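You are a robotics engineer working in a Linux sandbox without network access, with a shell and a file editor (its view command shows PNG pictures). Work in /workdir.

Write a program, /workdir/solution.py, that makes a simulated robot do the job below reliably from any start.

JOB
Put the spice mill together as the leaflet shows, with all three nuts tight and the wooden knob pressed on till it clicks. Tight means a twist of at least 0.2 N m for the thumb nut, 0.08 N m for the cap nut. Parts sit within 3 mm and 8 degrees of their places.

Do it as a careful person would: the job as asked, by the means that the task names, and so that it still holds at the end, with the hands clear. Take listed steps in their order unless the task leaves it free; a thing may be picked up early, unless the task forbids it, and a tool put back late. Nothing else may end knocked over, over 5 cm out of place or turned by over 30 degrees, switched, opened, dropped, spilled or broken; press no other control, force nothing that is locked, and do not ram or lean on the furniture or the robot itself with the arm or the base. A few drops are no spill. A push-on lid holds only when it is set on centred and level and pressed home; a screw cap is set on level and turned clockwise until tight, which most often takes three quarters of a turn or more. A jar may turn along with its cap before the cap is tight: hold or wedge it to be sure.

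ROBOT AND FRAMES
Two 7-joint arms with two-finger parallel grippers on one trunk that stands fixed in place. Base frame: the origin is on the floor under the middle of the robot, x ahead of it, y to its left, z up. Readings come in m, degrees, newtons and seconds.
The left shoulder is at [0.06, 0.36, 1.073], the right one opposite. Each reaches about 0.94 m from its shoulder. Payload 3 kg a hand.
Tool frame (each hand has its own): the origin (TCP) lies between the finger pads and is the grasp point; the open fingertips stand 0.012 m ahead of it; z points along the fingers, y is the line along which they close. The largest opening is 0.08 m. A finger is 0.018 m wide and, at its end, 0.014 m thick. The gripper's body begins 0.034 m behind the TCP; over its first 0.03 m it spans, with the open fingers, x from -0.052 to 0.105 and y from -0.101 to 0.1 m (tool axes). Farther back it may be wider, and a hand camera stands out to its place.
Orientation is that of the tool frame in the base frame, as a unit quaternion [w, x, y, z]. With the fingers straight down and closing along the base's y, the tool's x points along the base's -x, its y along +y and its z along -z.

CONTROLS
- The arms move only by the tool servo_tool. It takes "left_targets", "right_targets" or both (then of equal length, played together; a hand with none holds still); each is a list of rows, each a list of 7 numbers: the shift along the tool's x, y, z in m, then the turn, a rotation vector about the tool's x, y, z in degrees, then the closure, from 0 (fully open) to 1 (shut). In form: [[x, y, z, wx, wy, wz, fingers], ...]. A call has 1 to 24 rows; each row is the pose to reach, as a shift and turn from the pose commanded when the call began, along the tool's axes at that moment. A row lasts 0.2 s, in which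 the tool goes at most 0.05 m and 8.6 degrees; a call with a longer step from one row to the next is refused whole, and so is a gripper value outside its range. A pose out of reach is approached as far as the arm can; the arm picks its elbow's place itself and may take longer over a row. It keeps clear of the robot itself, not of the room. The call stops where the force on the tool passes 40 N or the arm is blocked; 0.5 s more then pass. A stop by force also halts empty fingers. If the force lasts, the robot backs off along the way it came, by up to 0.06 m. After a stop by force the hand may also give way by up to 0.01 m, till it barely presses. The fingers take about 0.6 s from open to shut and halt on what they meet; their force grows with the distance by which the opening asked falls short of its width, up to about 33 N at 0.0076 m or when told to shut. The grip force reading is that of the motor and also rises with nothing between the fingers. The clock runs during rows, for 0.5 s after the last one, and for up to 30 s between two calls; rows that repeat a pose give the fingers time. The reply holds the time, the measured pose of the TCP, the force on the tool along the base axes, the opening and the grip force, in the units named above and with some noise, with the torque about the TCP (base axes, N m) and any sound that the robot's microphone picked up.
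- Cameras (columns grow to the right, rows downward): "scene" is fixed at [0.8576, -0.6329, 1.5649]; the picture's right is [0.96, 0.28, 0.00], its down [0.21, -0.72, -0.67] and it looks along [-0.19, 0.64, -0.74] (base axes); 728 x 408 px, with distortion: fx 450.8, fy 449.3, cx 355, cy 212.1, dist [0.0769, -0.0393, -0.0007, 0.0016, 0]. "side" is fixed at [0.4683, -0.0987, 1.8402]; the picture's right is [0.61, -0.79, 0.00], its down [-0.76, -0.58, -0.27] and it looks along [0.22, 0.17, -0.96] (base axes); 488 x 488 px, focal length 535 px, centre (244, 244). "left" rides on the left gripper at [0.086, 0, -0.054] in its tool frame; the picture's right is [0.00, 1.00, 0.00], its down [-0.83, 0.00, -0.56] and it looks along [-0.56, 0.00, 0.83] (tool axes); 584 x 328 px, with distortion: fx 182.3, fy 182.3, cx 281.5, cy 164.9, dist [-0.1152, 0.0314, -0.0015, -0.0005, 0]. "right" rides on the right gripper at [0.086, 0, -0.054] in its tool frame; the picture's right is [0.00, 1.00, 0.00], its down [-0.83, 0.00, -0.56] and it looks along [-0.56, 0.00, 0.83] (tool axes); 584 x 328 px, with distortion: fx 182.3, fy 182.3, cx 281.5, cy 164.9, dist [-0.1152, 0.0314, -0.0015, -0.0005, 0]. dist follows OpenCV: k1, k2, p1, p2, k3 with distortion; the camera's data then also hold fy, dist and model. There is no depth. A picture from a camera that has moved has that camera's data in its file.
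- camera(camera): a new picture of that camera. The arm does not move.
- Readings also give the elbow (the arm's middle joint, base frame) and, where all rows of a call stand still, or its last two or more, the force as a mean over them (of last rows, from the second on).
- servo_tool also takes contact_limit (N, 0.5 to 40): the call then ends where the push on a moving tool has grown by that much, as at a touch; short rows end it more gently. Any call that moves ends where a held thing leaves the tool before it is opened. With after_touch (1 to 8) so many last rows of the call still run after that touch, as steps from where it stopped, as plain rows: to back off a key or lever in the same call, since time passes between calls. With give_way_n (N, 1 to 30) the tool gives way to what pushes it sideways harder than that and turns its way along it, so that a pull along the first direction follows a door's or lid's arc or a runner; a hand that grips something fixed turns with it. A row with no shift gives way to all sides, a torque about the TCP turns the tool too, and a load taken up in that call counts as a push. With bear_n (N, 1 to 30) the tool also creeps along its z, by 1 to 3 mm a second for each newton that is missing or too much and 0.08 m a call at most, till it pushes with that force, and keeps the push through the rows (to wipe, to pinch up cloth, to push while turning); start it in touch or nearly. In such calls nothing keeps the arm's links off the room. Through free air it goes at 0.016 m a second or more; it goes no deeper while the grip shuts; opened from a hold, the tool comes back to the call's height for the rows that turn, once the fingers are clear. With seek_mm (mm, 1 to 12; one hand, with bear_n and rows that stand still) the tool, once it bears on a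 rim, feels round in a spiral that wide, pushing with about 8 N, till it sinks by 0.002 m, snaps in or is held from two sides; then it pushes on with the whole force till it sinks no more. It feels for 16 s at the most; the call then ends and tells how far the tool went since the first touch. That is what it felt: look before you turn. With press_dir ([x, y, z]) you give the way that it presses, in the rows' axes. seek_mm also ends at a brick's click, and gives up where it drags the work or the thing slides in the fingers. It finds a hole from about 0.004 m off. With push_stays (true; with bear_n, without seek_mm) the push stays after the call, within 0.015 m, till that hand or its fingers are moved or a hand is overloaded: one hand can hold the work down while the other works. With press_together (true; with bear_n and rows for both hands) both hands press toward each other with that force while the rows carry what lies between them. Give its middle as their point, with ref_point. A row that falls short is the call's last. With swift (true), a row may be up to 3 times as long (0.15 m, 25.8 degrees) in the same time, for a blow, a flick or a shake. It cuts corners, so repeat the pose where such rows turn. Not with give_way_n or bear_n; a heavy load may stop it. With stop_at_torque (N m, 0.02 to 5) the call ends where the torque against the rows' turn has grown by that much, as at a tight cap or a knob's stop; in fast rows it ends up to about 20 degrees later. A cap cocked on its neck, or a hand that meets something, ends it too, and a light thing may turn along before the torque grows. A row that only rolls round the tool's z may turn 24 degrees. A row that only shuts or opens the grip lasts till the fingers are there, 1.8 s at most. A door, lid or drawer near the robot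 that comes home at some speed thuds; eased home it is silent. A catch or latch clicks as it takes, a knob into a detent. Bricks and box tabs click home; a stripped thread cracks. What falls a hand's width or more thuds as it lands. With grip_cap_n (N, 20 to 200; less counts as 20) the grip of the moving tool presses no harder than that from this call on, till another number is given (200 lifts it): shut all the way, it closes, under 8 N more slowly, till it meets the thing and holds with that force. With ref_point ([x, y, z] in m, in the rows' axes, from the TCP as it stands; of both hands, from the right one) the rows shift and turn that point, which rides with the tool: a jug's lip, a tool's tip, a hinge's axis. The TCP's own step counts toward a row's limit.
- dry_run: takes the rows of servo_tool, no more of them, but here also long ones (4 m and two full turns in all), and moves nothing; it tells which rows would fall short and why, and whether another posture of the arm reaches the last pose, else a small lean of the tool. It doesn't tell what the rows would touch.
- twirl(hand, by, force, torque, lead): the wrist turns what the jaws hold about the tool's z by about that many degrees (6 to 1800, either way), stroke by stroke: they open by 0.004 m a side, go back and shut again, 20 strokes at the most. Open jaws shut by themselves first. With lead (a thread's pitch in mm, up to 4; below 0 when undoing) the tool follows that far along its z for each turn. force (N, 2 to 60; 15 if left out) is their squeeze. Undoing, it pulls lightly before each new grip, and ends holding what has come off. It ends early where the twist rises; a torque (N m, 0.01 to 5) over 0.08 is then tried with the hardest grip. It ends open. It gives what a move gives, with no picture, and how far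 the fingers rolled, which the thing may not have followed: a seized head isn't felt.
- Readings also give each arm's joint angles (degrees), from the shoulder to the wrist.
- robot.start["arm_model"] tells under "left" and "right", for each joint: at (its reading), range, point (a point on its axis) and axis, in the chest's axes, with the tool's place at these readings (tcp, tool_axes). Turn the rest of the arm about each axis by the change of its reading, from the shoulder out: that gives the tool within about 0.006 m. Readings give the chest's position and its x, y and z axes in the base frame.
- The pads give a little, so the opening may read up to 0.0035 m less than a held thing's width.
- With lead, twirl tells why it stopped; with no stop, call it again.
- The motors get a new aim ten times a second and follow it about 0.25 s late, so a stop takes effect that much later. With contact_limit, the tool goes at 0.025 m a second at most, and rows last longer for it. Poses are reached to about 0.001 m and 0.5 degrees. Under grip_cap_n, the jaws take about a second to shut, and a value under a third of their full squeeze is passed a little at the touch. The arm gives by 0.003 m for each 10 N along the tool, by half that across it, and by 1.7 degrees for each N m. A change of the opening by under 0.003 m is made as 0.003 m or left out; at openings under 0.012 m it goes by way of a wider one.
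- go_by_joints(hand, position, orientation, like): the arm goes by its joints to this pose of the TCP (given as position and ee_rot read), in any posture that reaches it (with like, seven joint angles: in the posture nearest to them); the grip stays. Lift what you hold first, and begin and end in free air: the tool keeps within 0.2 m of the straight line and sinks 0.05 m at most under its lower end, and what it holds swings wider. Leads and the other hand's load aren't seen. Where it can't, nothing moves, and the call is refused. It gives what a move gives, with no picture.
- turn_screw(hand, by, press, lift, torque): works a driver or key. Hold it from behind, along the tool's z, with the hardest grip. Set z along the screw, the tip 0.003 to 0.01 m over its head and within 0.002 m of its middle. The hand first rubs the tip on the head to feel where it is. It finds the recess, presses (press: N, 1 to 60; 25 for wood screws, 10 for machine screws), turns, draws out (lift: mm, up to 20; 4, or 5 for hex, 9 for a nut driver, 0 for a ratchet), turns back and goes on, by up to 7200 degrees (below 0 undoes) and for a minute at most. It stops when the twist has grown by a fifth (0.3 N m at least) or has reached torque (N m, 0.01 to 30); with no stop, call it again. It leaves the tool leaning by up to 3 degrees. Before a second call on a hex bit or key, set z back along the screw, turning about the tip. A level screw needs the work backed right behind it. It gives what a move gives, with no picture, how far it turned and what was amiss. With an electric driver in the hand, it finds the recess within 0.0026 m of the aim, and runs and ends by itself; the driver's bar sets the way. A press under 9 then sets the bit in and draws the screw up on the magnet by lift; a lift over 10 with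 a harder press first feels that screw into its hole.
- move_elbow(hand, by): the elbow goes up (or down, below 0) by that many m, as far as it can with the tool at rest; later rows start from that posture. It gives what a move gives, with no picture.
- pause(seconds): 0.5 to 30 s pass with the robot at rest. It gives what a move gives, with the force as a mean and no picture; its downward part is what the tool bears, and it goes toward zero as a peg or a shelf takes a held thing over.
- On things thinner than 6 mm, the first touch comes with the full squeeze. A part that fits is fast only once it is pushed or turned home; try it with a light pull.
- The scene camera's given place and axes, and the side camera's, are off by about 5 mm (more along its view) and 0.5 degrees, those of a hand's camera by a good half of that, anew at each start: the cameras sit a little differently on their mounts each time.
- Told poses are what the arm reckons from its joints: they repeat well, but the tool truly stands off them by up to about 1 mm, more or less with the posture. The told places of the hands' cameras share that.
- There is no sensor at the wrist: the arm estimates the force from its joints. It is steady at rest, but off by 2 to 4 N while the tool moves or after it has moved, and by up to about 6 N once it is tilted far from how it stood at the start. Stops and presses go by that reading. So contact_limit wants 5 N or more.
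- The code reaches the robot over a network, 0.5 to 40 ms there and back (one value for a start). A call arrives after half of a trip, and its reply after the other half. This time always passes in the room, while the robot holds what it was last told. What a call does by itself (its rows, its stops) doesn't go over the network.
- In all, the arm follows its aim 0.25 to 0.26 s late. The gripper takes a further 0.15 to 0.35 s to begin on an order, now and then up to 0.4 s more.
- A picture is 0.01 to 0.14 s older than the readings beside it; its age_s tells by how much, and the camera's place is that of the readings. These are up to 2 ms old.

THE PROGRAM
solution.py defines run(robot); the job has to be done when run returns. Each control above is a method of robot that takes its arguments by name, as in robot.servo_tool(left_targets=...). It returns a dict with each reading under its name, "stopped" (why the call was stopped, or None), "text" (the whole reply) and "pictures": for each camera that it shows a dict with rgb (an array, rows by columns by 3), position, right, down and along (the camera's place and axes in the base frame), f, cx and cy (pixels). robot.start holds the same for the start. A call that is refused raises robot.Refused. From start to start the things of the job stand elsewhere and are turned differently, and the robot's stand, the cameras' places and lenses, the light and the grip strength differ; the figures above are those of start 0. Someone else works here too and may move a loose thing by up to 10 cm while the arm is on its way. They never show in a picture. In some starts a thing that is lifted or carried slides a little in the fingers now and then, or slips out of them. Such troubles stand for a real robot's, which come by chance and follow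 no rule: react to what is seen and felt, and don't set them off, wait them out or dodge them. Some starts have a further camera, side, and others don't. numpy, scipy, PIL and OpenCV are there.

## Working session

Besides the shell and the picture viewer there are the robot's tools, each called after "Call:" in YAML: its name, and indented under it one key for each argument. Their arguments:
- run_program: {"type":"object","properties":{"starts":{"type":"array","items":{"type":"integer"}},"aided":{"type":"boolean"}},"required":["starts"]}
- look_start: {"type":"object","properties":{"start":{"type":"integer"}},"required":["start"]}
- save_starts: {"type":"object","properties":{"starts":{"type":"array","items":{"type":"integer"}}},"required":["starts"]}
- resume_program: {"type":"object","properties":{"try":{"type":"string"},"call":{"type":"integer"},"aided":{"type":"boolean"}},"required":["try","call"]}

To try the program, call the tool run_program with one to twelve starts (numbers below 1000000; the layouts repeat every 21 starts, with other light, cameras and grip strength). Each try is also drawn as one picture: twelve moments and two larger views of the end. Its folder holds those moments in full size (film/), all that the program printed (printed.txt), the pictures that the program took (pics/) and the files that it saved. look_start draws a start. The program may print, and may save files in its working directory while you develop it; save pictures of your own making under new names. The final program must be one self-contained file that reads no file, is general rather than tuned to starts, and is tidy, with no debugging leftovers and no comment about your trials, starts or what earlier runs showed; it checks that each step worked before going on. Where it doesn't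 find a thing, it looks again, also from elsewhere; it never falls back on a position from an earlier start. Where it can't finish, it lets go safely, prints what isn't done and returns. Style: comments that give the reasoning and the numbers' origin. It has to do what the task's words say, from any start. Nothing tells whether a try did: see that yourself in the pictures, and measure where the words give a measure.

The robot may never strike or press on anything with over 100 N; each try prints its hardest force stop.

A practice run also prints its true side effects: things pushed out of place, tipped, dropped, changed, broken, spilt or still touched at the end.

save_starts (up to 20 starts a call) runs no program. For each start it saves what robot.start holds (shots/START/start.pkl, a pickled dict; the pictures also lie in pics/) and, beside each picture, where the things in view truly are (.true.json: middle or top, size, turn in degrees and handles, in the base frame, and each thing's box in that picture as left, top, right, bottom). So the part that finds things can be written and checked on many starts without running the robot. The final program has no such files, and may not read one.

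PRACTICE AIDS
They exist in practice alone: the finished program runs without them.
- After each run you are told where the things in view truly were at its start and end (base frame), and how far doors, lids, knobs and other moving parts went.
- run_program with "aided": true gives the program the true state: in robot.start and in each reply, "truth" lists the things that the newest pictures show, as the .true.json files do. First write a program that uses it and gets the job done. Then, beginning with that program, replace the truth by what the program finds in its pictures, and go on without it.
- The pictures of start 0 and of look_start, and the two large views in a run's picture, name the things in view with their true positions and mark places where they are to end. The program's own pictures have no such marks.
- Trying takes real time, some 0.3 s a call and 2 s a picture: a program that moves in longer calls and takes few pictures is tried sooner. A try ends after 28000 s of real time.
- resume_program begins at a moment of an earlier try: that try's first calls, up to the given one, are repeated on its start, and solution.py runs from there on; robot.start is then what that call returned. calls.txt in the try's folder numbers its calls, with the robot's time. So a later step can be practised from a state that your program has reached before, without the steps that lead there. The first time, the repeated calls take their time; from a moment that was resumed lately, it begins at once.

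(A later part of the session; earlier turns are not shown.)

```bash
cd /workdir && cat src/d_arm.py src/e_plan.py
```

```text
def pointing(toward, tilt=0.0, roll=0.0):
    """The tool's axes with its camera side toward a bearing, and the fingers tilted from straight down that way."""
    return turn(Z, toward) @ turn(Y, -tilt) @ np.diag([1.0, -1.0, -1.0]) @ turn(X, roll)


def stretch(shoulder, pose):
    """How far the wrist must be from the shoulder: it lies 207 mm behind the TCP and 88 mm off the tool's axis."""
    arm = pose.p - pose.R[:, 2] * 207 - shoulder
    along = arm @ pose.R[:, 2]
    return float(np.hypot(along, np.sqrt(max(arm @ arm - along ** 2, 0)) - 88))


class Arm:
    """One arm. Every move is planned from the measured pose, so errors don't add up."""

    def __init__(self, robot, name):
        self.robot, self.name, self.side = robot, name, 1 if name == "left" else -1
        self.shoulder = np.array([60.0, 360.0 * self.side, 1073.0])
        self.reply, self.mount = robot.start, Pose()
        self.model = robot.start["arm_model"][name]
        self.load, self.held, self.girth = None, None, 0.0  # the part in the fingers, its pose in the tool's axes, and its width
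        self.closure, self.heard = float(np.clip(1 - self.width / 80, 0, 1)), ""

    def read(self, key):
        return self.reply[f"{self.name}_{key}"]

    @property
    def pose(self):
        w, x, y, z = self.read("ee_rot")
        return Pose(np.array(self.read("position")) * 1000, Rotation.from_quat([x, y, z, w]).as_matrix())

    @property
    def width(self):
        return self.read("gripper_width") * 1000

    @property
    def lost(self):
        """Whether the load has left the jaws: they are shut (the hopper's wall reads 3 mm) or on something else."""
        return self.load is not None and (self.width < 1.5 or abs(self.width - self.girth) > max(3, 0.15 * self.girth))

    @property
    def short(self):
        """Whether the last move ended at a limit of the arm."""
        return any("out of reach" in key for key in self.reply)

    def rows(self, poses):
        here, rows, last = self.pose.inverse(), [], np.zeros(3)
        for step in (here @ pose for pose in poses):
            # Past half a turn the rotation vector has to grow on, not flip over.
            spin = Rotation.from_matrix(step.R).as_rotvec(degrees=True)
            last = min(spin, spin - 360 * unit(spin), key=lambda option: np.linalg.norm(option - last))
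            rows.append([*map(float, step.p / 1000), *map(float, last), self.closure])
        return rows

    def servo(self, rows, **options):
        self.reply = self.robot.servo_tool(**{f"{self.name}_targets": rows}, **options)
        self.closure = rows[-1][6]
        self.heard += str(self.reply.get("heard", ""))
        return not self.reply["stopped"] and not self.short

    def play(self, poses, **options):
        """Follow poses; False if the arm was stopped or fell short."""
        return all(self.servo(self.rows(poses[i:i + 24]), **options) for i in range(0, len(poses), 24))

    def winding(self, pose):
        """The bearing of the tool's x, counted so that the wrist's dead zone is never crossed."""
        middle = bearing(pose.p - self.shoulder) + 132 * self.side
        return middle + wrap(bearing(pose.R[:, 1]) + 90 - middle)

    def between(self, a, b, step=35.0, swing=7.0):
        """Poses from a to b, the TCP in a straight line and the wrist turning the way that it can."""
        spin = self.winding(b) - self.winding(a)
        unspun = b.turned(Z, -spin)
        count = int(max(1, np.ceil(np.linalg.norm(b.p - a.p) / step), np.ceil(np.hypot(spin, a.angle_to(unspun)) / swing)))
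        return [a.toward(unspun, k / count).turned(Z, spin * k / count) for k in range(1, count + 1)]

    def drawn_in(self, a, b, step=25.0, swing=6.0):
        """The poses between a and b, drawn in toward the shoulder where a turning wrist would be out of reach."""
        limit = max(705, stretch(self.shoulder, a), stretch(self.shoulder, b)) + 1
        poses = []
        for pose in self.between(a, b, step, swing):
            while stretch(self.shoulder, pose) > limit:
                pose = pose.shifted(-2 * heading(bearing(pose.p - self.shoulder)))
            poses.append(pose)
        return poses

    def move(self, *goals, step=25.0, **options):
        """Go through goals; False if the arm was stopped or fell short."""
        return all(self.play(self.drawn_in(self.pose, goal, step), **options) for goal in goals)

    def settle(self, goal, within=0.6):
        """Go to goal, and take up what the servo leaves over."""
        for _ in range(3):
            if np.linalg.norm(self.pose.p - goal.p) < within and self.pose.angle_to(goal) < 0.3:
                break
            if not self.move(goal, step=5, contact_limit=10):
                break

    def withdraw(self, by):
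        """Draw the hand slowly out of a tight place. A finger that rubs on something is given three tries to get by."""
        goal = self.pose.shifted(by)
        return any(self.move(goal, step=5, contact_limit=10) for _ in range(3))

    def can(self, *goals):
        """Whether the joints allow the way through goals from the posture that the arm has now."""
        stations = [self.pose, *goals]
        poses = [pose for a, b in zip(stations, goals) for pose in self.drawn_in(a, b, step=150, swing=30)]
        reply = self.robot.dry_run(**{f"{self.name}_targets": self.rows(poses[:24])})
        return not any("fall short" in key for key in reply)

    def tool_at(self, joints):
        """The tool's pose at these joint angles."""
        chain, model = Pose(Z * self.shoulder[2]), self.model
        for angle, at, point, axis in zip(joints, model["at"], np.array(model["point"]) * 1000, model["axis"]):
            chain = chain @ Pose().turned(unit(np.array(axis)), angle - at, point)
        return chain @ Pose(np.array(model["tcp"]) * 1000, Rotation.from_matrix(np.transpose(model["tool_axes"])).as_matrix())

    def posture(self, tool):
        """Joint angles that reach tool with the elbow up and the forearm little rolled, or None if there are none."""
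        def misses(joints):
            miss = tool.inverse() @ self.tool_at(joints)
            return [*miss.p, *(3 * Rotation.from_matrix(miss.R).as_rotvec(degrees=True)), joints[2] / 50, joints[4] / 100]

        out = bearing(tool.p - self.shoulder)
        low, high = np.transpose(self.model["range"]) + [[4], [-4]]
        first = np.clip([-out * self.side, 45, 0, 85, 0, 30, (self.winding(tool) - out) * self.side - 180], low + 1, high - 1)
        best = least_squares(misses, first, bounds=(low, high), ftol=1e-3)
        return best.x if np.linalg.norm(best.fun[:6]) < 1 else None

    def unwind(self, goal):
        """Go to goal by the joints, into a plain posture; False if the robot finds no way."""
        joints, (x, y, z, w) = self.posture(goal), Rotation.from_matrix(goal.R).as_quat()
        try:
            self.reply = self.robot.go_by_joints(hand=self.name, position=(goal.p / 1000).tolist(), orientation=[float(c) for c in (w, x, y, z)],
                                                 **({} if joints is None else {"like": joints.tolist()}))
        except self.robot.Refused:
            return False
        return True

    def fingers(self, width, **options):
        self.servo([[0.0] * 6 + [float(np.clip(1 - width / 80, 0, 1))]], **options)

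    def look(self):
        picture = self.robot.camera(camera=self.name)["pictures"][self.name]
        return View(picture, self.mount, self.pose, self.width)


class Hold:
    """A way to hold a part: the tool's pose in the part's axes, the part's width there, and the turns
    about the part's own axis at which the same hold can be taken. cost ranks it among the others."""

    def __init__(self, tool, width, turns, cost):
        self.tool, self.width, self.turns, self.cost = tool, width, turns, cost


ALL_ROUND = range(0, 360, 10)


def pinches(width, point, tilts, turns=ALL_ROUND, toward=0, cost=0.0):
    """Holds with upright pads and the TCP at point. The first tilt is the best."""
    return [Hold(Pose(point, pointing(toward, tilt)), width, turns, cost + abs(tilt - tilts[0]) / 15) for tilt in tilts]


class Part:
    """One thing on the table. period is the turn after which it looks the same (10 stands for round) and seat
    its place in the case's axes. Counted from that place upward, it begins to go over the shaft or a stud
    at entry, can last catch on something at ledge, and is let go at short. girths tell where it can be pinched
    when it has fallen over: a point, the line of the pinch (None: across its axis) and the width there."""

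    def __init__(self, name, shape, material, period, seat=None, entry=0, ledge=0, short=0, holds=(), girths=()):
        self.name, self.shape, self.material, self.period = name, shape, material, period
        self.seat = None if seat is None else Pose(seat)
        self.entry, self.ledge, self.short = entry, ledge, short
        self.holds, self.spare_holds, self.girths = holds, (), girths
        self.reversible = shape in (RING, BRIDGE, SPACER)  # the same either way up
        self.pose, self.taken_from, self.turned = None, None, 0.0
        self.seated, self.astray = False, False  # astray: it may have fallen over

    @property
    def tipped(self):
        return self.pose.lean > 12

    @cached_property
    def rests(self):
        return [rest for rest in rests(self.shape, self.period) if rest.lean < 170 or not self.reversible]


def make_parts():
    """All things, the large and plainly coloured ones first: in this order they are looked for."""
    # At a tilt of 35 degrees the hand's camera looks straight down, past the held part onto its seat.
    # A tilted fingertip's lowest corner lies 15 mm under the TCP; the heights keep it 1.5 mm or more over the table
    # and over what lies round the seat. Cone and ring go 80 mm down the shaft, which passes the palm at 42 degrees.
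    tilts, along_bar = (35, 45, 25, 15), (10, 0, 20, 30, 40, -10, -20)
    # The hopper is wider than the jaws, so they take its wall, which leans by 21 degrees, at the rim.
    rim = [Hold(Pose([-38.5, 0, 38.9], turn(Y, -21) @ pointing(side, 38)), 4.0, ALL_ROUND, 0) for side in (-90, 90)]
    bar = [hold for x in (-28, 0, 28) for hold in pinches(26, (x, 0, 16.7), along_bar, (0, 180))]
    # The crank's hub turns in the fingers until it lies flat on them, at 30 degrees to its arm.
    hub = pinches(23.4, (0, 0, 16.7), along_bar, (-30, 30, 150, 210)) + pinches(25.5, (0, 0, 16.7), along_bar, (0, 180), cost=3)

    def girths(level, width, height):
        return [((0, 0, level), None, width), ((0, 0, height / 2), Z, height)]

    def thumb_nut(name, stud):
        return Part(name, NUT, "brass", 10, (stud, 0, 150), 10, 10, 6, pinches(26.8, (0, 0, 19), (*tilts, 0)), girths(10, 26.8, 15))

    parts = [Part("case", CASE, "dark wood", 360), Part("leaflet", LEAFLET, None, 360),
             Part("hopper", HOPPER, "brass", 10, (0, 0, 97), 95, 8, 0, rim, [((0, 0, 5), None, 60)]),
             Part("holder", HOLDER, "pale wood", 90),
             Part("shaft", SHAFT, "steel", 10, (0, 0, 60.5), 20, 20, 0, pinches(9.4, (0, 0, 100), tilts),
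                  [((0, 0, level), None, 9.4) for level in (98, 62, 8)]),
             Part("drawer", DRAWER, "pale wood", 360, (0, -52, 14), 0, 0, 0, pinches(59, (0, -4.5, 30), (45, 35), [0], 90),
                  [((0, 41, 14), X, 52), ((0, 12, 24), X, 52), ((0, 81.5, 30), Y, 3.5)]),
             Part("bridge", BRIDGE, "iron", 180, (0, 0, 140), 52, 20, 0, bar),
             Part("crank", CRANK, "red", 360, (0, 0, 172), 20, 9, 0, hub, [((85, 0, 22), X, 5.5)]),
             Part("spacer", SPACER, "blue", 10, (0, 0, 160), 32, 11, 0, pinches(27.8, (0, 0, 17), tilts), girths(6, 27.8, 12)),
             Part("ring", RING, "steel", 60, (0, 0, 84), 108, 9, 0, pinches(44.6, (0, -6, 26), (42, 50), range(0, 360, 60), 90), [((0, 0, 10.6), None, 48)]),
             Part("bush", BUSH, "bronze", 10, (0, 0, 140), 52, 10, 0, pinches(23.4, (0, 0, 26.5), tilts), girths(15, 23.4, 20)),
             thumb_nut("thumb nut", STUDS[0]), thumb_nut("second thumb nut", STUDS[1]),
             # The crank's far end gives by 10 mm under a light push, so the knob goes below its seat.
             Part("knob", KNOB, "pale wood", 10, (85, 0, 182), 16, 5, -5, pinches(25.8, (0, 0, 33), tilts), girths(26, 25.8, 34)),
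             Part("cap nut", CAP, "iron", 10, (0, 0, 182), 10, 10, 6, pinches(26.2, (0, 0, 19), (*tilts, 0)), girths(8, 26.2, 21)),
             # Held low on its taper, the cone is let go on the shaft's hexagon and slides the rest of the way.
             Part("cone", CONE, "steel", 60, (0, 0, 84), 108, 17, 6, pinches(25.5, (-6, 0, 21), (42, 50), range(0, 360, 5)), girths(9, 26, 24))]
    parts = {part.name: part for part in parts}
    parts["crank"].spare_holds = [hold for toward in range(0, 360, 30) for hold in pinches(5.9, (85, 0, 27), (35, 45), [0], toward)]
    parts["drawer"].spare_holds = [hold for toward in (90, 270) for y in (25, 70) for hold in pinches(52, (0, y, 31), (20, 0, 40), [0], toward)]
    return parts


def fallen_holds(part, pose):
    """The holds on a part that has fallen over and lies at pose. The pad's middle is at a girth or, near the table, its lowest corner."""
    holds, axis = [], pose.R[:, 2]
    for point, line, width in part.girths if pose.lean > 12 else ():
        if line is not None:
            lines = [pose.R @ line] * int(abs(pose.R[2] @ line) < 0.4)
        else:
            lines = [np.cross(Z, axis)] if flat(axis) > 0.5 else [heading(angle) for angle in range(0, 180, 30)]
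        # Beyond these tilts the camera or the housing opposite it meets the table.
        for across, side, tilt in itertools.product(lines, (-90, 90), (-30, -15, 0, 20, 35, 50)):
            R, corner = pointing(bearing(across) + side, tilt), np.array([-9 * np.sign(tilt), 0, 12])
            inward = np.array([0, 0, 4]) - corner
            on_pad = corner + inward * min(1, (pose(point)[2] - TABLE - 1.5) / (R @ inward)[2])
            holds.append(Hold(pose.inverse() @ Pose(pose(point) - R @ on_pad, R), width, [0], 0))
    return holds


def hand_boxes(opening):
    """The hand as boxes (lowest and highest corner) in the tool's axes; the fingertips come first."""
    half = opening / 2
    fingers = [((-x, half, z0), (x, half + y, z1)) for x, y, z0, z1 in
               ((9, 14, -9, 12), (9.5, 17.5, -14, -9), (10, 21.5, -19, -14), (11, 26, -36, -19))]
    boxes = [box for low, high in fingers for box in ((low, high), ((low[0], -high[1], low[2]), (high[0], -low[1], high[2])))]
    return np.array(boxes + [((-17, -101, -70), (17, 101, -34)), ((-32, -103, -110), (32, 103, -70)),  # palm
                             ((-53, -35, -95), (-17, 35, -44)),  # the housing opposite the camera
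                             ((17, -16, -80), (80, 16, -65)), ((78, -14, -80), (106, 14, -46)),  # camera
                             ((-50, -50, -260), (50, 50, -110))], float)  # wrist


def hand_points(tool, opening):
    """Points at most 5 mm apart in as much of the hand as is low enough to meet a part on the table."""
    grids = [np.meshgrid(*(np.linspace(a, b, int((b - a) / 5) + 2) for a, b in zip(*box))) for box in hand_boxes(opening)]
    points = tool(np.vstack([np.stack(grid, -1).reshape(-1, 3) for grid in grids]))
    return points[points[:, 2] < TABLE + 50]


def gap(pose, boxes, cloud, within=25.0):
    """The least distance, up to within, between boxes that stand at pose and the points of cloud."""
    points = pose.inverse()(cloud)
    points = points[((points > boxes[:, 0].min(0) - within) & (points < boxes[:, 1].max(0) + within)).all(1)]
    for low, high in boxes if len(points) else ():
        outside = np.maximum(np.maximum(low - points, points - high), 0)
        within = min(within, float(np.sqrt(np.einsum("ij,ij->i", outside, outside).min())))
    return within


def wrist_of(arm, tool):
    back = arm.shoulder - tool.p
    return tool.p - tool.R[:, 2] * 207 + 88 * unit(back - tool.R[:, 2] * (back @ tool.R[:, 2]))


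def wrist_gap(arm, tool, cloud):
    """The wrist's joints fill a ball of 75 mm."""
    return float(np.linalg.norm(cloud - wrist_of(arm, tool), axis=1).min(initial=500.0)) - 75


def headroom(tool, boxes):
    """How far the lowest corner of boxes, which stand at tool, is over the table."""
    return tool(np.stack([np.where(corner, boxes[:, 1], boxes[:, 0]) for corner in itertools.product((0, 1), repeat=3)]))[..., 2].min() - TABLE


def room(arm, tool, opening, cloud, way=Z):
    """The least gap between the hand and the points of cloud or the table, as it comes to tool from along way."""
    boxes = hand_boxes(opening)
    cloud = cloud[np.hypot(*(cloud - tool.p)[:, :2].T) < 330]
    gaps = [gap(tool.shifted(way * lift), boxes, cloud, 10) for lift in (0, 8, 20, 40, 70, 110)]
    # The fingertips are meant to come within 1.5 mm of the table.
    tips = np.inf if headroom(tool, boxes[:8]) > 0.5 else 0
    return min(tips, headroom(tool, boxes[8:]), wrist_gap(arm, tool, cloud), *gaps)


def wrist_bend(arm, tool):
    """Roughly the sixth joint's angle with the elbow up, from the upper arm's 327 mm and the forearm's 393 mm."""
    out = heading(bearing(tool.p - arm.shoulder))
    wrist = wrist_of(arm, tool) - arm.shoulder
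    span = np.linalg.norm(wrist)
    inner = np.arccos(np.clip((393 ** 2 + span ** 2 - 327 ** 2) / (2 * 393 * span), -1, 1))
    return 78 + np.degrees(np.arcsin(wrist[2] / span) - inner - np.arctan2(tool.R[:, 2] @ out, -tool.R[2, 2]))


def strain(arm, tool):
    """How ill a pose suits the arm; infinite where it is out of reach, near the wrist's dead zone or too far from upright."""
    length = max(stretch(arm.shoulder, tool.shifted(Z * lift)) for lift in (0, 60))
    twist = (arm.winding(tool) - bearing(tool.p - arm.shoulder)) * arm.side
    if length > 714 or not -35 < twist < 290 or tool.lean < 118 or abs(tool.R[2, 1]) > 0.5:
        return np.inf
    # The sixth joint ends at -33 degrees. At 0 the wrist is straight, and may flip over and wind up to its stops;
    # fingers that point down, or to the arm's own side, keep it bent.
    bend = wrist_bend(arm, tool)
    aside = np.degrees(np.arcsin(tool.R[:, 2] @ heading(bearing(tool.p - arm.shoulder) + 90 * arm.side)))
    return max(length - 690, 0) / 10 + abs(twist - 15) / 60 + max(18 - max(bend, aside), 0) / 8 + max(-18 - bend, 0) / 6


def effort(arm, tool, opening, cloud, way=Z, wanted=7.0):
    """The cost of bringing the hand to tool: its strain, and each millimetre of room that is lacking."""
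    cost = strain(arm, tool)
    if cost < np.inf:
        free = room(arm, tool, opening, cloud, way)
        cost += max(wanted - free, 0) if free > 1.2 else np.inf
    return cost


class Plan:
    """One move of a part: the arm, the tool's pose in the part's axes, the jaws' width and where the part goes."""

    def __init__(self, cost, arm, grip, width, goal):
        self.cost, self.arm, self.grip, self.width, self.goal = cost, arm, grip, width, goal


def opening_for(width):
    return min(80.0, width + 16)


def approach(pose, tool):
    """The way back from a grip on a part at pose. Fingers come straight down to what stands, and along their own line to what has fallen."""
    return -tool.R[:, 2] if pose.lean > 12 else Z


def grips(arms, part, pose, cloud, holds):
    """The holds that can be taken on part at pose, as {(arm, hold): {turn: cost}}."""
    def cost(arm, hold, angle):
        tool, opening = pose @ Pose.upright((0, 0, 0), angle) @ hold.tool, opening_for(hold.width)
        way = approach(pose, tool)
        total = effort(arm, tool, opening, cloud, way)
        if way is not Z and total < np.inf:
            own = pose(part.shape.walls)
            if min(room(arm, tool, opening, own, way), room(arm, tool.shifted(way * 48), opening, np.vstack([cloud, own]))) < 1.2:
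                return np.inf
        return total

    holds = [hold for hold in holds if gap(hold.tool, hand_boxes(0)[8:], part.shape.walls) > 3]
    found = {(arm, hold): {angle: cost(arm, hold, angle) for angle in hold.turns} for arm in arms for hold in holds}
    found = {key: {angle: cost for angle, cost in costs.items() if cost < np.inf} for key, costs in found.items()}
    return {key: costs for key, costs in found.items() if costs}


def plans(part, takes, goal, cloud, way=Z):
    """The moves that bring part from one of the grips in takes to goal, or to a pose that looks like it; best first."""
    found = []
    for (arm, hold), costs in takes.items():
        placing = {}
        for (angle, cost), spin in itertools.product(costs.items(), range(0, 360, part.period)):
            total = (angle + spin) % 360
            if total not in placing:
                placing[total] = effort(arm, goal @ Pose.upright((0, 0, 0), total) @ hold.tool, hold.width + 5, cloud, way, 5.0)
            if placing[total] < np.inf:
                found.append((cost + placing[total] + hold.cost, arm, hold, angle, spin))
    found.sort(key=lambda option: option[0])
    return [Plan(cost, arm, Pose.upright((0, 0, 0), angle) @ hold.tool, hold.width, goal.turned(Z, spin))
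            for cost, arm, hold, angle, spin in found[:200]]
```

```bash
cd /workdir && cat src/f_find.py src/g_bench.py
```

```text
def ramp(values, zero, one):
    return np.clip((values - zero) / (one - zero), 0, 1)


def hued(centre, width, least, most=2.0):
    return lambda hue, saturation, _: (np.exp(-0.5 * (wrap(hue - centre) / width) ** 2) * ramp(saturation, least - 0.15, least)
                                       * ramp(saturation, most + 0.2, most))


# How much a pixel's hue, saturation and brightness look like each material. Glints on metal are paler and yellower.
MATERIALS = {"dark wood": hued(21, 6, 0.35), "pale wood": hued(34, 5, 0.28, 0.52), "red": hued(2, 8, 0.4), "blue": hued(220, 15, 0.3),
             "brass": lambda *tones: np.maximum(hued(40, 5, 0.55)(*tones), hued(57, 7, 0.25)(*tones)),
             "bronze": lambda *tones: np.maximum(hued(22, 5, 0.4)(*tones), hued(32, 5, 0.3)(*tones) * ramp(tones[2], 0.8, 1)),
             "iron": lambda _, saturation, light: ramp(saturation, 0.3, 0.18) * ramp(light, 0.65, 0.45),
             "steel": lambda _, saturation, light: ramp(saturation, 0.25, 0.14) * ramp(abs(light - 1), 0.1, 0.3) * ramp(light, 0.15, 0.35),
             "table": lambda _, saturation, light: ramp(saturation, 0.25, 0.12) * ramp(light, 0.55, 0.85)}
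# The table top as far as the arms get, in cells of 2 mm.
CELL = 2.0
CELLS = np.stack(np.meshgrid(np.arange(552, 1040, CELL), np.arange(-480, 560, CELL), [TABLE], indexing="ij"), -1)[:, :, 0]


def cells_of(points):
    return tuple(np.clip(np.rint((points[..., i] - CELLS[0, 0, i]) / CELL).astype(int), 0, CELLS.shape[i] - 1) for i in (0, 1))


def stencil(points):
    """A filter that is 1 in all over the footprint of points, and one that is so over a band round it."""
    half = int(np.hypot(*points[:, :2].T).max() / CELL) + 6
    inside = np.zeros((2 * half + 1,) * 2, np.uint8)
    inside[tuple(np.rint(points[:, :2].T / CELL).astype(int) + half)] = 1
    inside = cv2.morphologyEx(inside, cv2.MORPH_CLOSE, np.ones((3, 3), np.uint8))
    filled = np.uint8(binary_fill_holes(inside))
    band = grown(filled, 4) - grown(filled, 1)
    return np.float32(inside / inside.sum()), np.float32(band / band.sum())


class Search:
    """Looks for one part in several views, among the pixels that the (shape, pose) pairs in hiding leave open."""

    def __init__(self, views, part, hiding):
        self.views, self.part, self.hiding = views, part, hiding
        self.layers = [np.float32(np.dstack([MATERIALS[part.material](*view.tones), 1 - MATERIALS["table"](*view.tones), np.ones(view.rgb.shape[:2])])
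                                  * view.uncovered(hiding)[..., None]) for view in views]

    @cached_property
    def vacant(self):
        """The cells that no known thing stands on, or leans over as the leaflet does."""
        taken = np.zeros(CELLS.shape[:2], np.uint8)
        for shape, pose in self.hiding:
            for corners in shape.corners:
                cells = np.rint((pose(corners) - CELLS[0, 0])[:, 1::-1] / CELL).astype(np.int32)
                cv2.fillConvexPoly(taken, cv2.convexHull(cells), 1)
        return taken == 0

    def swept(self, level):
        """The part's colour, and all that isn't table, laid onto a plane over the table.
        What truly lies in that plane falls onto itself from every view."""
        points, total = cv2.resize(CELLS, None, fx=0.25, fy=0.25, interpolation=cv2.INTER_AREA) + Z * level, 0
        for view, layers in zip(self.views, self.layers):
            pixels, weight = (cv2.resize(np.float32(coarse), CELLS.shape[1::-1]) for coarse in (view.project(points), view.worth(points)))
            total = total + cv2.remap(layers, pixels, None, cv2.INTER_LINEAR) * weight[..., None]
        return (total[..., i] / (total[..., 2] + 0.05) for i in (0, 1))

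    def guesses(self, rest, near):
        """Poses at the three best places for the footprint of the part at rest, each with the yaws that fit there."""
        skin = rest(self.part.shape.skin)
        colour, clutter = self.swept(np.percentile(skin[:, 2], 70))
        yaws = np.arange(0, self.part.period if rest.lean < 1 or rest.lean > 179 else 360, 10 if np.ptp(skin) > 60 else 15)
        scores = np.array([cv2.filter2D(colour, -1, inside) - 0.4 * cv2.filter2D(colour + clutter, -1, band)
                           for inside, band in (stencil(skin @ turn(Z, yaw).T) for yaw in yaws)])
        best = scores.max(0) * (self.vacant | (self.part.shape is CASE)) * (1 if near is None else np.hypot(*(CELLS - near)[..., :2].T).T < 50)
        peaks = np.argwhere((best == maximum_filter(best, 13)) & (best > max(0.03, 0.6 * best.max())))
        for i, j in sorted(peaks, key=lambda peak: -best[tuple(peak)])[:3]:
            window = np.s_[max(i - 5, 0):i + 6, max(j - 5, 0):j + 6]
            for yaw, score in zip(yaws, scores):
                if score[window].max() > 0.85 * best[i, j]:
                    yield Pose.upright(CELLS[window].reshape(-1, 3)[score[window].argmax()], yaw) @ rest

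    def judge(self, pose, reach=4):
        """Fit the edges from a guess; returns the merit, from 0 to 1, and the pose. Edges and colour count alike."""
        shape = self.part.shape
        middle, skin = pose(shape.middle), pose(shape.skin[::7])
        hiding = [(other, place) for other, place in self.hiding if flat(place.p - middle) < 200]
        worth = [view.shows(skin, hiding).mean() * view.worth(middle) for view in self.views]
        chosen = [i for i in np.argsort(worth)[-3:] if worth[i] > 0.3 * max(worth)]
        spins = self.part.period > 10 or 1 < pose.lean < 179
        pose, quality = fit([self.views[i] for i in chosen], shape, pose, on_top(reach) + [("spin", Z, 8, middle)] * spins, hiding)
        inside, outside = np.zeros(3), np.zeros(3)
        for i in chosen:
            mask = self.views[i].silhouette(shape, pose)
            inside += self.layers[i][mask > 0].sum(0)
            outside += self.layers[i][grown(mask, 4) > grown(mask, 1)].sum(0)
        return (quality + inside[0] / (inside[2] + 1) - outside[0] / (outside[2] + 1)) / 2, pose

    def ranked(self, rests, near=None):
        """The merits and poses of all guesses, best first."""
        return sorted((self.judge(pose) for rest in rests for pose in self.guesses(rest, near)), key=lambda found: -found[0])

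    def best(self, rests, near=None):
        return next(iter(self.ranked(rests, near)), (0, None))


def find_leaflet(views, hiding):
    """The leaflet's pose, or None: on its plane, and on no other, the print from all views falls together."""
    greys = [np.log(view.rgb.mean(2) + 10) for view in views]
    details = [(cv2.GaussianBlur(grey, (0, 0), 1.5) - cv2.GaussianBlur(grey, (0, 0), 6)) * view.uncovered(hiding) for view, grey in zip(views, greys)]

    def laid(pose, step, top):
        board = pose(np.stack(np.meshgrid(np.arange(-500, 501, step), [0], np.arange(25, top, 5.0)), -1)[0])
        return np.array([cv2.remap(detail, np.float32(view.project(board)), None, cv2.INTER_LINEAR) for view, detail in zip(views, details)])

    def agreement(pose):
        seen = laid(pose, 5, 130)
        return (seen.sum(0) ** 2).sum() / (seen ** 2).sum()

    def standing(x, yaw):
        return Pose([x, 0, TABLE], turn(Z, yaw) @ turn(X, -LEAFLET_LEAN))

    x, yaw = max(itertools.product(range(860, 1050, 6), range(-110, -69, 3)), key=lambda option: agreement(standing(*option)))
    pose = max((standing(x + dx, yaw + by) for dx in range(-4, 5, 2) for by in (-1.5, 0, 1.5)), key=agreement)
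    # Its two lowest rows of four drawings, 100 mm apart, tell where its middle is. A part beside it shows in one row at most.
    seen = laid(pose, 2, 180)
    rows = np.array_split(np.maximum(seen.sum(0) ** 2 - (seen ** 2).sum(0), 0), 2, axis=1)
    drawn = np.minimum(*(row.mean(1) for row in rows)) ** 0.25
    middle = np.convolve(drawn, 1 - np.cos(np.arange(201) * np.pi / 25), "same").argmax()
    return pose @ Pose(X * (2 * middle - 500)) if agreement(pose) > 2 else None


class Mishap(Exception):
    """A step went wrong in a way that another attempt may put right."""


class Bench:
    """What stands on the table, and the arms' moves among it."""

    def __init__(self, robot):
        self.robot, self.parts = robot, make_parts()
        self.arms, self.case = [Arm(robot, "left"), Arm(robot, "right")], self.parts["case"]
        self.working = list(self.arms)  # the arms that are not parked

    def standing(self, *but):
        return [part for part in self.parts.values() if part.pose is not None and part not in but]

    def loose(self, *but):
        return [part for part in self.standing(*but) if part.holds and not part.seated]

    def movable(self, *but):
        """The loose parts that can be set aside: the shaft can't stand by itself."""
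        return self.loose(*but, self.parts["shaft"])

    def cloud(self, *but):
        """Points all over the things. One that was taken and is now astray may be anywhere, but most likely at its seat."""
        unseen = [part for part in self.parts.values() if part.pose is None and part.astray and part.taken_from and part not in but]
        return np.vstack([np.zeros((0, 3)), *(part.pose(part.shape.skin) for part in self.standing(*but)),
                          *((self.case.pose @ self.seat_of(part))(part.shape.skin) for part in unseen)])

    def hiding(self, part, within=np.inf):
        """The neighbours that may hide some of part."""
        return [(other.shape, other.pose) for other in self.standing(part) if within == np.inf or flat(other.pose.p - part.pose.p) < within]

    def seat_of(self, part):
        """Where part belongs, in the case's axes. Cone and crank are keyed to the shaft, and the knob goes with the crank."""
        if part.shape is KNOB and self.parts["crank"].seated:
            return self.case.pose.inverse() @ self.parts["crank"].pose @ Pose([85, 0, 10])
        if part.shape in (CONE, CRANK) and self.parts["shaft"].seated:
            return part.seat.turned(Z, wrap(self.parts["shaft"].pose.yaw - self.case.pose.yaw, 60))
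        return part.seat

    def over_seat(self, part):
        return part.entry > 0 and flat(part.pose.p - self.case.pose(self.seat_of(part).p)) < 10 and part.pose.p[2] > TABLE + 50

    def move_case(self, pose):
        """Take a new pose of the case; what is mounted on it goes along."""
        before, self.case.pose = self.case.pose, Pose.upright(pose.p, pose.yaw)
        for part in self.standing():
            if part.seated:
                part.pose = self.case.pose @ before.inverse() @ part.pose

    def clearance(self, arm, tool, cloud):
        """The least gap between the hand with its load, at tool, and the points of cloud. A loose part may have been
        moved meanwhile, so the table counts as 30 mm higher; the load may have slid down, so it counts as 15 mm longer."""
        cloud, boxes = cloud[cloud[:, 2] > tool.p[2] - 150], hand_boxes(arm.width)
        least = min(headroom(tool, boxes) - 30, gap(tool, boxes, cloud), wrist_gap(arm, tool, cloud))
        if arm.load:
            shape, pose = arm.load.shape, tool @ arm.held
            least = min(least, pose(shape.points)[:, 2].min() - TABLE - 30, gap(pose, np.array([[shape.low - Z * 15, shape.high]]), cloud))
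        return least

    def route(self, arm, start, goal):
        """The stations from start to goal: up, across at the lowest level that clears everything by 15 mm, and down."""
        cloud = self.cloud(arm.load)
        for level in range(int(min(start.p[2], goal.p[2])), 1120, 15):
            a, b = (pose.shifted(Z * max(0, level - pose.p[2])) for pose in (start, goal))
            if all(self.clearance(arm, tool, cloud) >= 15 for tool in arm.drawn_in(a, b)):
                break
        return [pose for before, pose in zip((start, a, b), (a, b, goal)) if np.linalg.norm(pose.p - before.p) + pose.angle_to(before) > 0.5]

    def aloft(self, arm, pose):
        """pose, raised to where a move by the joints clears the mill and the leaflet: it may sink by 50 mm and stray by 200."""
        pose = pose.shifted(Z * max(0, 1070 - pose.p[2]))
        while pose.p[0] > 760 or stretch(arm.shoulder, pose) > 690:
            pose = pose.shifted(-10 * heading(bearing(pose.p - arm.shoulder)))
        return pose

    def follow(self, arm, goal):
        """Take the route to goal; False if the arm fell short."""
        stations = self.route(arm, arm.pose, goal)
        arrived = arm.move(*stations)
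        if arm.lost or stations and arm.reply["stopped"]:
            raise Mishap(f"the {arm.name} arm was held up on its way, or lost its load")
        return arrived

    def go(self, arm, goal, *then):
        """Bring the tool to goal, in a posture from which it can go on through then. Straight moves let
        the elbow wander and may wind the wrist up to its stops; a move by the joints puts that right.
        That move goes high, so with a load it is made only if there is no other way."""
        joints = arm.read("joint angles")
        wound = abs(joints[2]) > 60 or abs(joints[4]) > 110 or then and (abs(joints[2]) > 45 or abs(joints[4]) > 100 or joints[5] < 0)
        if wound and not arm.load or not arm.can(*self.route(arm, arm.pose, goal), *then) or not self.follow(arm, goal):
            self.note("unwind", arm, joints)
            self.follow(arm, self.aloft(arm, arm.pose))
            if not arm.unwind(self.aloft(arm, goal)):
                arm.unwind(Pose([620, 200 * arm.side, 1100], goal.R))
            self.note("unwound", arm, arm.read("joint angles"))
            if not self.follow(arm, goal):
                raise Mishap(f"the {arm.name} arm fell short")

    def travel(self, arm, goal, *then):
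        """As go, with the other arm out of the way."""
        for other in [other for other in self.working if other is not arm]:
            self.park(other)
        self.working = [arm]
        self.go(arm, goal, *then)

    def park(self, arm):
        """Take the arm off the table, to its own side."""
        toward = np.clip(arm.winding(arm.pose) * arm.side, 70, 180) * arm.side
        self.go(arm, Pose([610, 430 * arm.side, 1090], pointing(toward)))
        self.working = [other for other in self.working if other is not arm]
```

```bash
cd /workdir && cat src/h_eyes.py
```

```text
def eye_pose(target, distance, toward, tilt):
    """The tool's pose that puts target in the middle of the hand camera's picture."""
    R = pointing(toward, tilt)
    return Pose(target - R @ (CAMERA.p + CAMERA.R[:, 2] * distance), R)


class Eyes(Bench):
    """Finding things with the hands' cameras."""

    # A thing that is there has a merit of 0.6 to 0.9, a chance likeness or a shadow one of 0.5 at most.
    FOUND = 0.52

    def __init__(self, robot):
        super().__init__(robot)
        self.calibrated, self.ground = False, None  # ground: where things have stood, so that there is table for sure
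        self.setbacks = 0  # the failed attempts at the step in hand

    def view_from(self, arm, pose):
        """A picture from pose, or from as near it as reach and room allow."""
        cloud = self.cloud(arm.load)
        while stretch(arm.shoulder, pose) > 700 or self.clearance(arm, pose, cloud) < 15:
            pose = pose.shifted(-5 * heading(bearing(pose.p - arm.shoulder)) if stretch(arm.shoulder, pose) > 700 else Z * 5)
        self.travel(arm, pose)
        return arm.look()

    def sweep(self, arm):
        """Six views of the arm's half of the table from 300 mm over it. Each setback shifts them, to see round what hid a thing."""
        aside = (0, 45, -45)[self.setbacks % 3]
        ys = [55 + arm.side * out + aside for out in (350, 205, 60)]
        arm.fingers(80)
        return [self.view_from(arm, Pose([x, y, 975], pointing(0, tilt))) for x, tilt, row in ((676, 20, ys), (780, 35, ys[::-1])) for y in row]

    def calibrate(self, arm, sweep):
        """Find how the arm's camera truly sits on its mount. Four views of the case with the wrist turned
        differently tell its shift; those of the sweep, which have the case off to one side, tell its roll."""
        case, out = self.case.pose, bearing(self.case.pose.p - arm.shoulder)
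        views = [self.view_from(arm, eye_pose(case([0, 0, 100]), distance, out + twist * arm.side, tilt))
                 for twist, tilt, distance in ((0, 45, 200), (0, 20, 220), (90, 0, 210), (180, 0, 210))]
        for view in views:
            view.camera = view.told
        # Each view alone finds the case off by the camera's shift, turned as the camera was.
        seen = [fit([view], CASE, case, [*on_top(10), ("slide", Z, 10)])[0].p for view in views]
        solution = np.linalg.lstsq(np.vstack([np.c_[np.eye(3, 2), -view.told.R] for view in views]), np.concatenate(seen - Z * TABLE), rcond=None)[0]
        mount, case, _ = fit_mount(views, Pose(solution[2:]), CASE, Pose([*solution[:2], TABLE], case.R), (2.5, 1.5, 1.0))
        arm.mount, case, quality = fit_mount(views + sweep, mount, CASE, case, (4, 2.5, 1.5, 1.0, 0.8))
        self.note("mount", arm, case, quality)
        if quality < 0.6:
            raise Mishap("the case was not seen well")
        self.move_case(case)
        return views

    def find_case(self, views):
        search = Search(views, self.case, [(part.shape, part.pose) for part in self.standing() if part.shape is LEAFLET or part.seated])
        merit, pose = search.judge(self.case.pose) if self.calibrated else (0, None)
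        if merit < self.FOUND:
            merit, pose = search.best(self.case.rests[:1])
        self.note("found", self.case, merit, pose)
        if merit < 0.3:
            raise Mishap("the case was not found")
        # From above it looks the same both ways round; the drawer's slot is on the side that can be worked from.
        self.move_case(pose.turned(Z, 180 * (pose.R[0, 1] < 0)))

    def examine(self, part, near):
        """Find out how part lies, from three close views of the place near."""
        arm = min(self.arms, key=lambda arm: flat(near - arm.shoulder) + 60 * (arm not in self.working))
        out, spot = bearing(near - arm.shoulder), np.array([*near[:2], TABLE])
        arm.fingers(80)
        views = [self.view_from(arm, eye_pose(spot + heading(out + way) * 55, 160, out, 38)) for way in (180, 75, -75)]
        merit, pose = Search(views, part, self.hiding(part)).best(part.rests, spot)
        self.note("examined", part, merit, pose, views)
        part.pose, part.astray = (pose, False) if merit > self.FOUND else (None, True)

    def find(self, views, part):
        """Look for part all over the table. What may have fallen over, or is in doubt, gets a closer look."""
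        search, examined = Search(views, part, self.hiding(part)), []
        merit, pose = (0, None) if part.astray or part.shape is SHAFT else search.best(part.rests[:1])
        if merit > self.FOUND + 0.04:
            part.pose = pose
        else:
            # What is lost most likely lies between where it was taken and the mill.
            near = self.case.pose.p if part.taken_from is None else (self.case.pose.p + part.taken_from.p) / 2
            for merit, pose in sorted(search.ranked(part.rests), key=lambda found: flat(found[1].p - near) / 2000 - found[0]):
                spot = pose(part.shape.middle)
                if part.pose is None and merit > 0.2 and len(examined) < 3 and all(flat(spot - other) > 40 for other in examined):
                    examined.append(spot)
                    self.examine(part, spot)
        self.note("found", part, merit, part.pose)

    def survey(self):
        """Look over the whole table, and take the place of everything that isn't mounted anew."""
        sweeps = {arm: self.sweep(arm) for arm in self.arms[::-1]}
        views = [view for sweep in sweeps.values() for view in sweep]
        self.note("survey", views)
        self.find_case(views)
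        if not self.calibrated:
            ahead = [self.calibrate(arm, sweeps[arm])[0] for arm in self.arms]
            self.parts["leaflet"].pose = find_leaflet(ahead + [view for sweep in sweeps.values() for view in sweep[3:]], [(CASE, self.case.pose)])
            self.calibrated = True
        for part in self.loose():
            if self.over_seat(part):
                self.inspect(self.working[0], part, 0.58)
        wanted = [part for part in self.parts.values() if part.material and part is not self.case and not part.seated]
        for part in wanted:
            if part.pose is not None and not self.over_seat(part):
                merit, pose = Search(views, part, self.hiding(part)).judge(part.pose)
                self.note("found", part, merit, pose)
                part.pose = pose if merit > self.FOUND + 0.04 and not part.astray else None
        # What is astray comes last, when all else is accounted for.
        for part in sorted(wanted, key=lambda part: part.astray):
            if part.pose is None and part.shape is SHAFT and self.parts["holder"].pose is not None:
                standing = self.parts["holder"].pose.shifted(Z * 7)
                merit, pose = Search(views, part, self.hiding(part)).judge(standing)
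                self.note("found", part, merit, pose)
                part.pose, part.astray = (standing, False) if merit > 0.3 else (None, True)
            if part.pose is None:
                self.find(views, part)
            if part.pose is None and part.entry and part.taken_from:
                self.inspect(self.working[0], part, 0.58 if self.setbacks < 3 else 0.5)
        missing = [part.name for part in wanted if part.pose is None]
        if missing and self.setbacks < 3:
            raise Mishap(f"not found: {', '.join(missing)}")
        self.ground = self.ground or Delaunay(self.cloud(self.parts["leaflet"])[::20, :2])

    def confirm(self, arm, part, reach):
        """Look at part from where the hand is, and take its place from that picture."""
        view, middle, guesses, freedoms = arm.look(), part.pose(part.shape.middle), [part.pose], on_top(reach)
        if part.period > 90 or part.tipped or part.period == 60 and reach > 3:
            freedoms.append(("spin", Z, reach, middle))
        if reach > 3 and not part.tipped and part.shape is CONE:
            guesses = [part.pose.turned(Z, spin) for spin in (0, -15, 15, 30)]
        if reach > 3 and not part.tipped and part.shape is CRANK:  # from afar its two ends look alike
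            guesses.append(part.pose.turned(Z, 180, part.pose([41.5, 0, 0])))
        pose, quality = fit_best(view, part.shape, guesses, freedoms, self.hiding(part, 130))
        self.note("confirm", view, part, pose, quality)
        # Bright steel shows its edges poorly. A poor view is believed sooner where the part has just been seen or found anew.
        if quality < max(0.5 - 0.08 * (part.material == "steel") - 0.1 * (reach < 2) - 0.06 * self.setbacks, 0.3):
            raise Mishap(f"the {part.name} is not where it was")
        part.pose = pose

    def see_case(self, view, reach=3, hiding=()):
        """Take the case's place anew, as this view has it."""
        case, quality = fit([view], CASE, self.case.pose, on_top(reach, reach / 2), [*hiding, *self.hiding(self.case, 100)])
        self.note("case", case.p - self.case.pose.p, case.yaw - self.case.pose.yaw, quality)
        if quality < 0.55:
            raise Mishap("the case is not where it was")
        self.move_case(case)
        return view

    def sight(self, arm):
        """Measure the held part and the case in one picture, so that the camera's own errors cancel."""
        part, view, tool = arm.load, arm.look(), arm.pose
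        pads, guess = unit(tool.R[:, 1] * [1, 1, 0]), tool @ arm.held
        freedoms = [("slide", np.cross(pads, Z), 3), ("slide", pads, 1)] + [("spin", Z, 2)] * (part.shape in (CRANK, BRIDGE, DRAWER))
        if part.shape is CONE:
            # It tapers by 1 in 3, so the jaws' width tells how far it has slid down in them.
            guess = guess.shifted(Z * 3 * min(arm.width - arm.girth + 0.3, 0))
            pose, quality = fit_best(view, CONE, [guess.turned(Z, spin) for spin in (0, -15, 15, 30)], [*freedoms, ("spin", Z, 8)])
            self.note("sight", view, arm, pose, quality, pose, quality)
        else:
            pose, quality = fit([view], part.shape, guess, freedoms)
            # Its height shows only in its size, so a slide in the fingers is believed only where it fits clearly better.
            slid, slid_quality = fit([view], part.shape, guess.shifted(-Z * 3), [*freedoms, ("slide", Z, 6)])
            self.note("sight", view, arm, pose, quality, slid, slid_quality)
            if slid.p[2] < pose.p[2] - 3 and slid_quality > quality + 0.12:
                pose, quality = slid, slid_quality
        if part.shape is SHAFT:  # only from so near does the small hexagon show how it is turned
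            top, _ = fit_best(view, SHAFT_TOP, [pose.turned(Z, spin) for spin in range(-30, 30, 10)],
                              [("slide", np.cross(pads, Z), 1.5), ("slide", pads, 1), ("spin", Z, 5), ("slide", Z, 1.5)])
            self.note("shaft yaw", wrap(top.yaw - pose.yaw), _)
            pose = pose.turned(Z, top.yaw - pose.yaw)
        arm.held = tool.inverse() @ pose
        if quality < 0.3:
            raise Mishap(f"the {part.name} sits askew in the fingers")
        return self.see_case(view, 4, [(part.shape, pose)])

    def overlook(self, arm, height):
        """A view of the mill at that height, from 30 degrees off the vertical and clear of the fingers."""
        out = bearing(self.case.pose.p - arm.shoulder) + (25 + 15 * (self.setbacks % 2)) * arm.side
        return self.view_from(arm, eye_pose(self.case.pose([0, 0, max(height, 110)]) - heading(out) * 70, 170, out, 45))

    def fit_crank(self, view, pose, reach, droop, freedom, hiding):
        """Fit the crank on the shaft, turned by up to reach from pose. Until the cap nut is down, its far end
        droops by up to 13 degrees. After a setback it may have been swung anywhere."""
        spins = range(0, 360, 10) if self.setbacks and reach > 10 else range(-(reach // 10) * 10, reach + 1, 10)
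        guesses = [pose.turned(pose.R[:, 1], droop).turned(Z, spin) for spin in spins]
        return max((fit([view], CRANK, guess, [("spin", Z, 5), ("spin", guess.R[:, 1], droop + 1), freedom(guess)], hiding)
                    for guess in guesses), key=lambda found: found[1])

    def inspect(self, arm, part, least):
        """See how high part has come to rest over its seat; it counts as seated, as caught higher up, or as astray.
        A part that is there shows 0.65 to 0.95 of its edges, and what lies round an empty seat up to 0.55 of them."""
        view = self.see_case(self.overlook(arm, part.seat.p[2]))
        if part.shape is KNOB and self.parts["crank"].seated:
            self.see_crank(view, 20, [(KNOB, self.case.pose @ self.seat_of(part))])
        # A nut stays on the start of its thread until it is turned, and the knob on its catch until it is pressed.
        seat = self.case.pose @ self.seat_of(part)
        rest = Pose.upright(seat.p + Z * {NUT: 6, CAP: 6, KNOB: 3}.get(part.shape, 0), (seat if part.pose is None else part.pose).yaw)
        hiding = [(other.shape, other.pose) for other in self.standing(part) if other.seated or other is self.case]
        if part.shape is CRANK:
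            pose, quality = self.fit_crank(view, rest.shifted(Z * 6), 20, 7, lambda _: ("slide", Z, 8), hiding)
        else:
            freedoms = [("spin", Z, 30)] if part.shape is RING else on_top(1.5) if part.shape is KNOB else []
            pose, quality = fit([view], part.shape, rest, [("slide", Z, 3), *freedoms], hiding)
            raised, raised_quality = fit([view], part.shape, rest.shifted(Z * 6), [("slide", Z, 14), *freedoms], hiding)
            if raised_quality > quality + 0.08:
                pose, quality = raised, raised_quality
        high = pose.p[2] - rest.p[2]
        self.note("inspect", view, part, pose, high, quality)
        part.astray = quality < least or high < -7
        part.seated = not part.astray and high < (7 if part.shape is CRANK else 4.5)
        part.pose = None if part.astray else Pose.upright(rest.p + Z * high * (not part.seated), pose.yaw)

    def turn_crank(self, pose):
        """Take a new pose of the mounted crank; the knob goes along."""
        self.parts["crank"].pose, knob = pose, self.parts["knob"]
        if knob.seated:
            knob.pose = self.case.pose @ self.seat_of(knob)

    def see_crank(self, view, reach, hiding=()):
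        """Take the mounted crank's turn anew, and its slack on the shaft."""
        crank = self.parts["crank"]
        hiding = [*hiding, *((part.shape, part.pose) for part in self.standing(crank) if part.seated and part.pose.p[2] > crank.pose.p[2] + 5)]
        droop = 1 if self.parts["cap nut"].turned > 2000 else 6
        pose, quality = self.fit_crank(view, crank.pose, reach, droop, lambda guess: ("slide", heading(guess.yaw), 1), hiding)
        self.note("confirm", view, crank, pose, quality)
        if quality < 0.5:
            raise Mishap("the crank is not where it was")
        self.turn_crank(Pose.upright(pose.p, pose.yaw))
```

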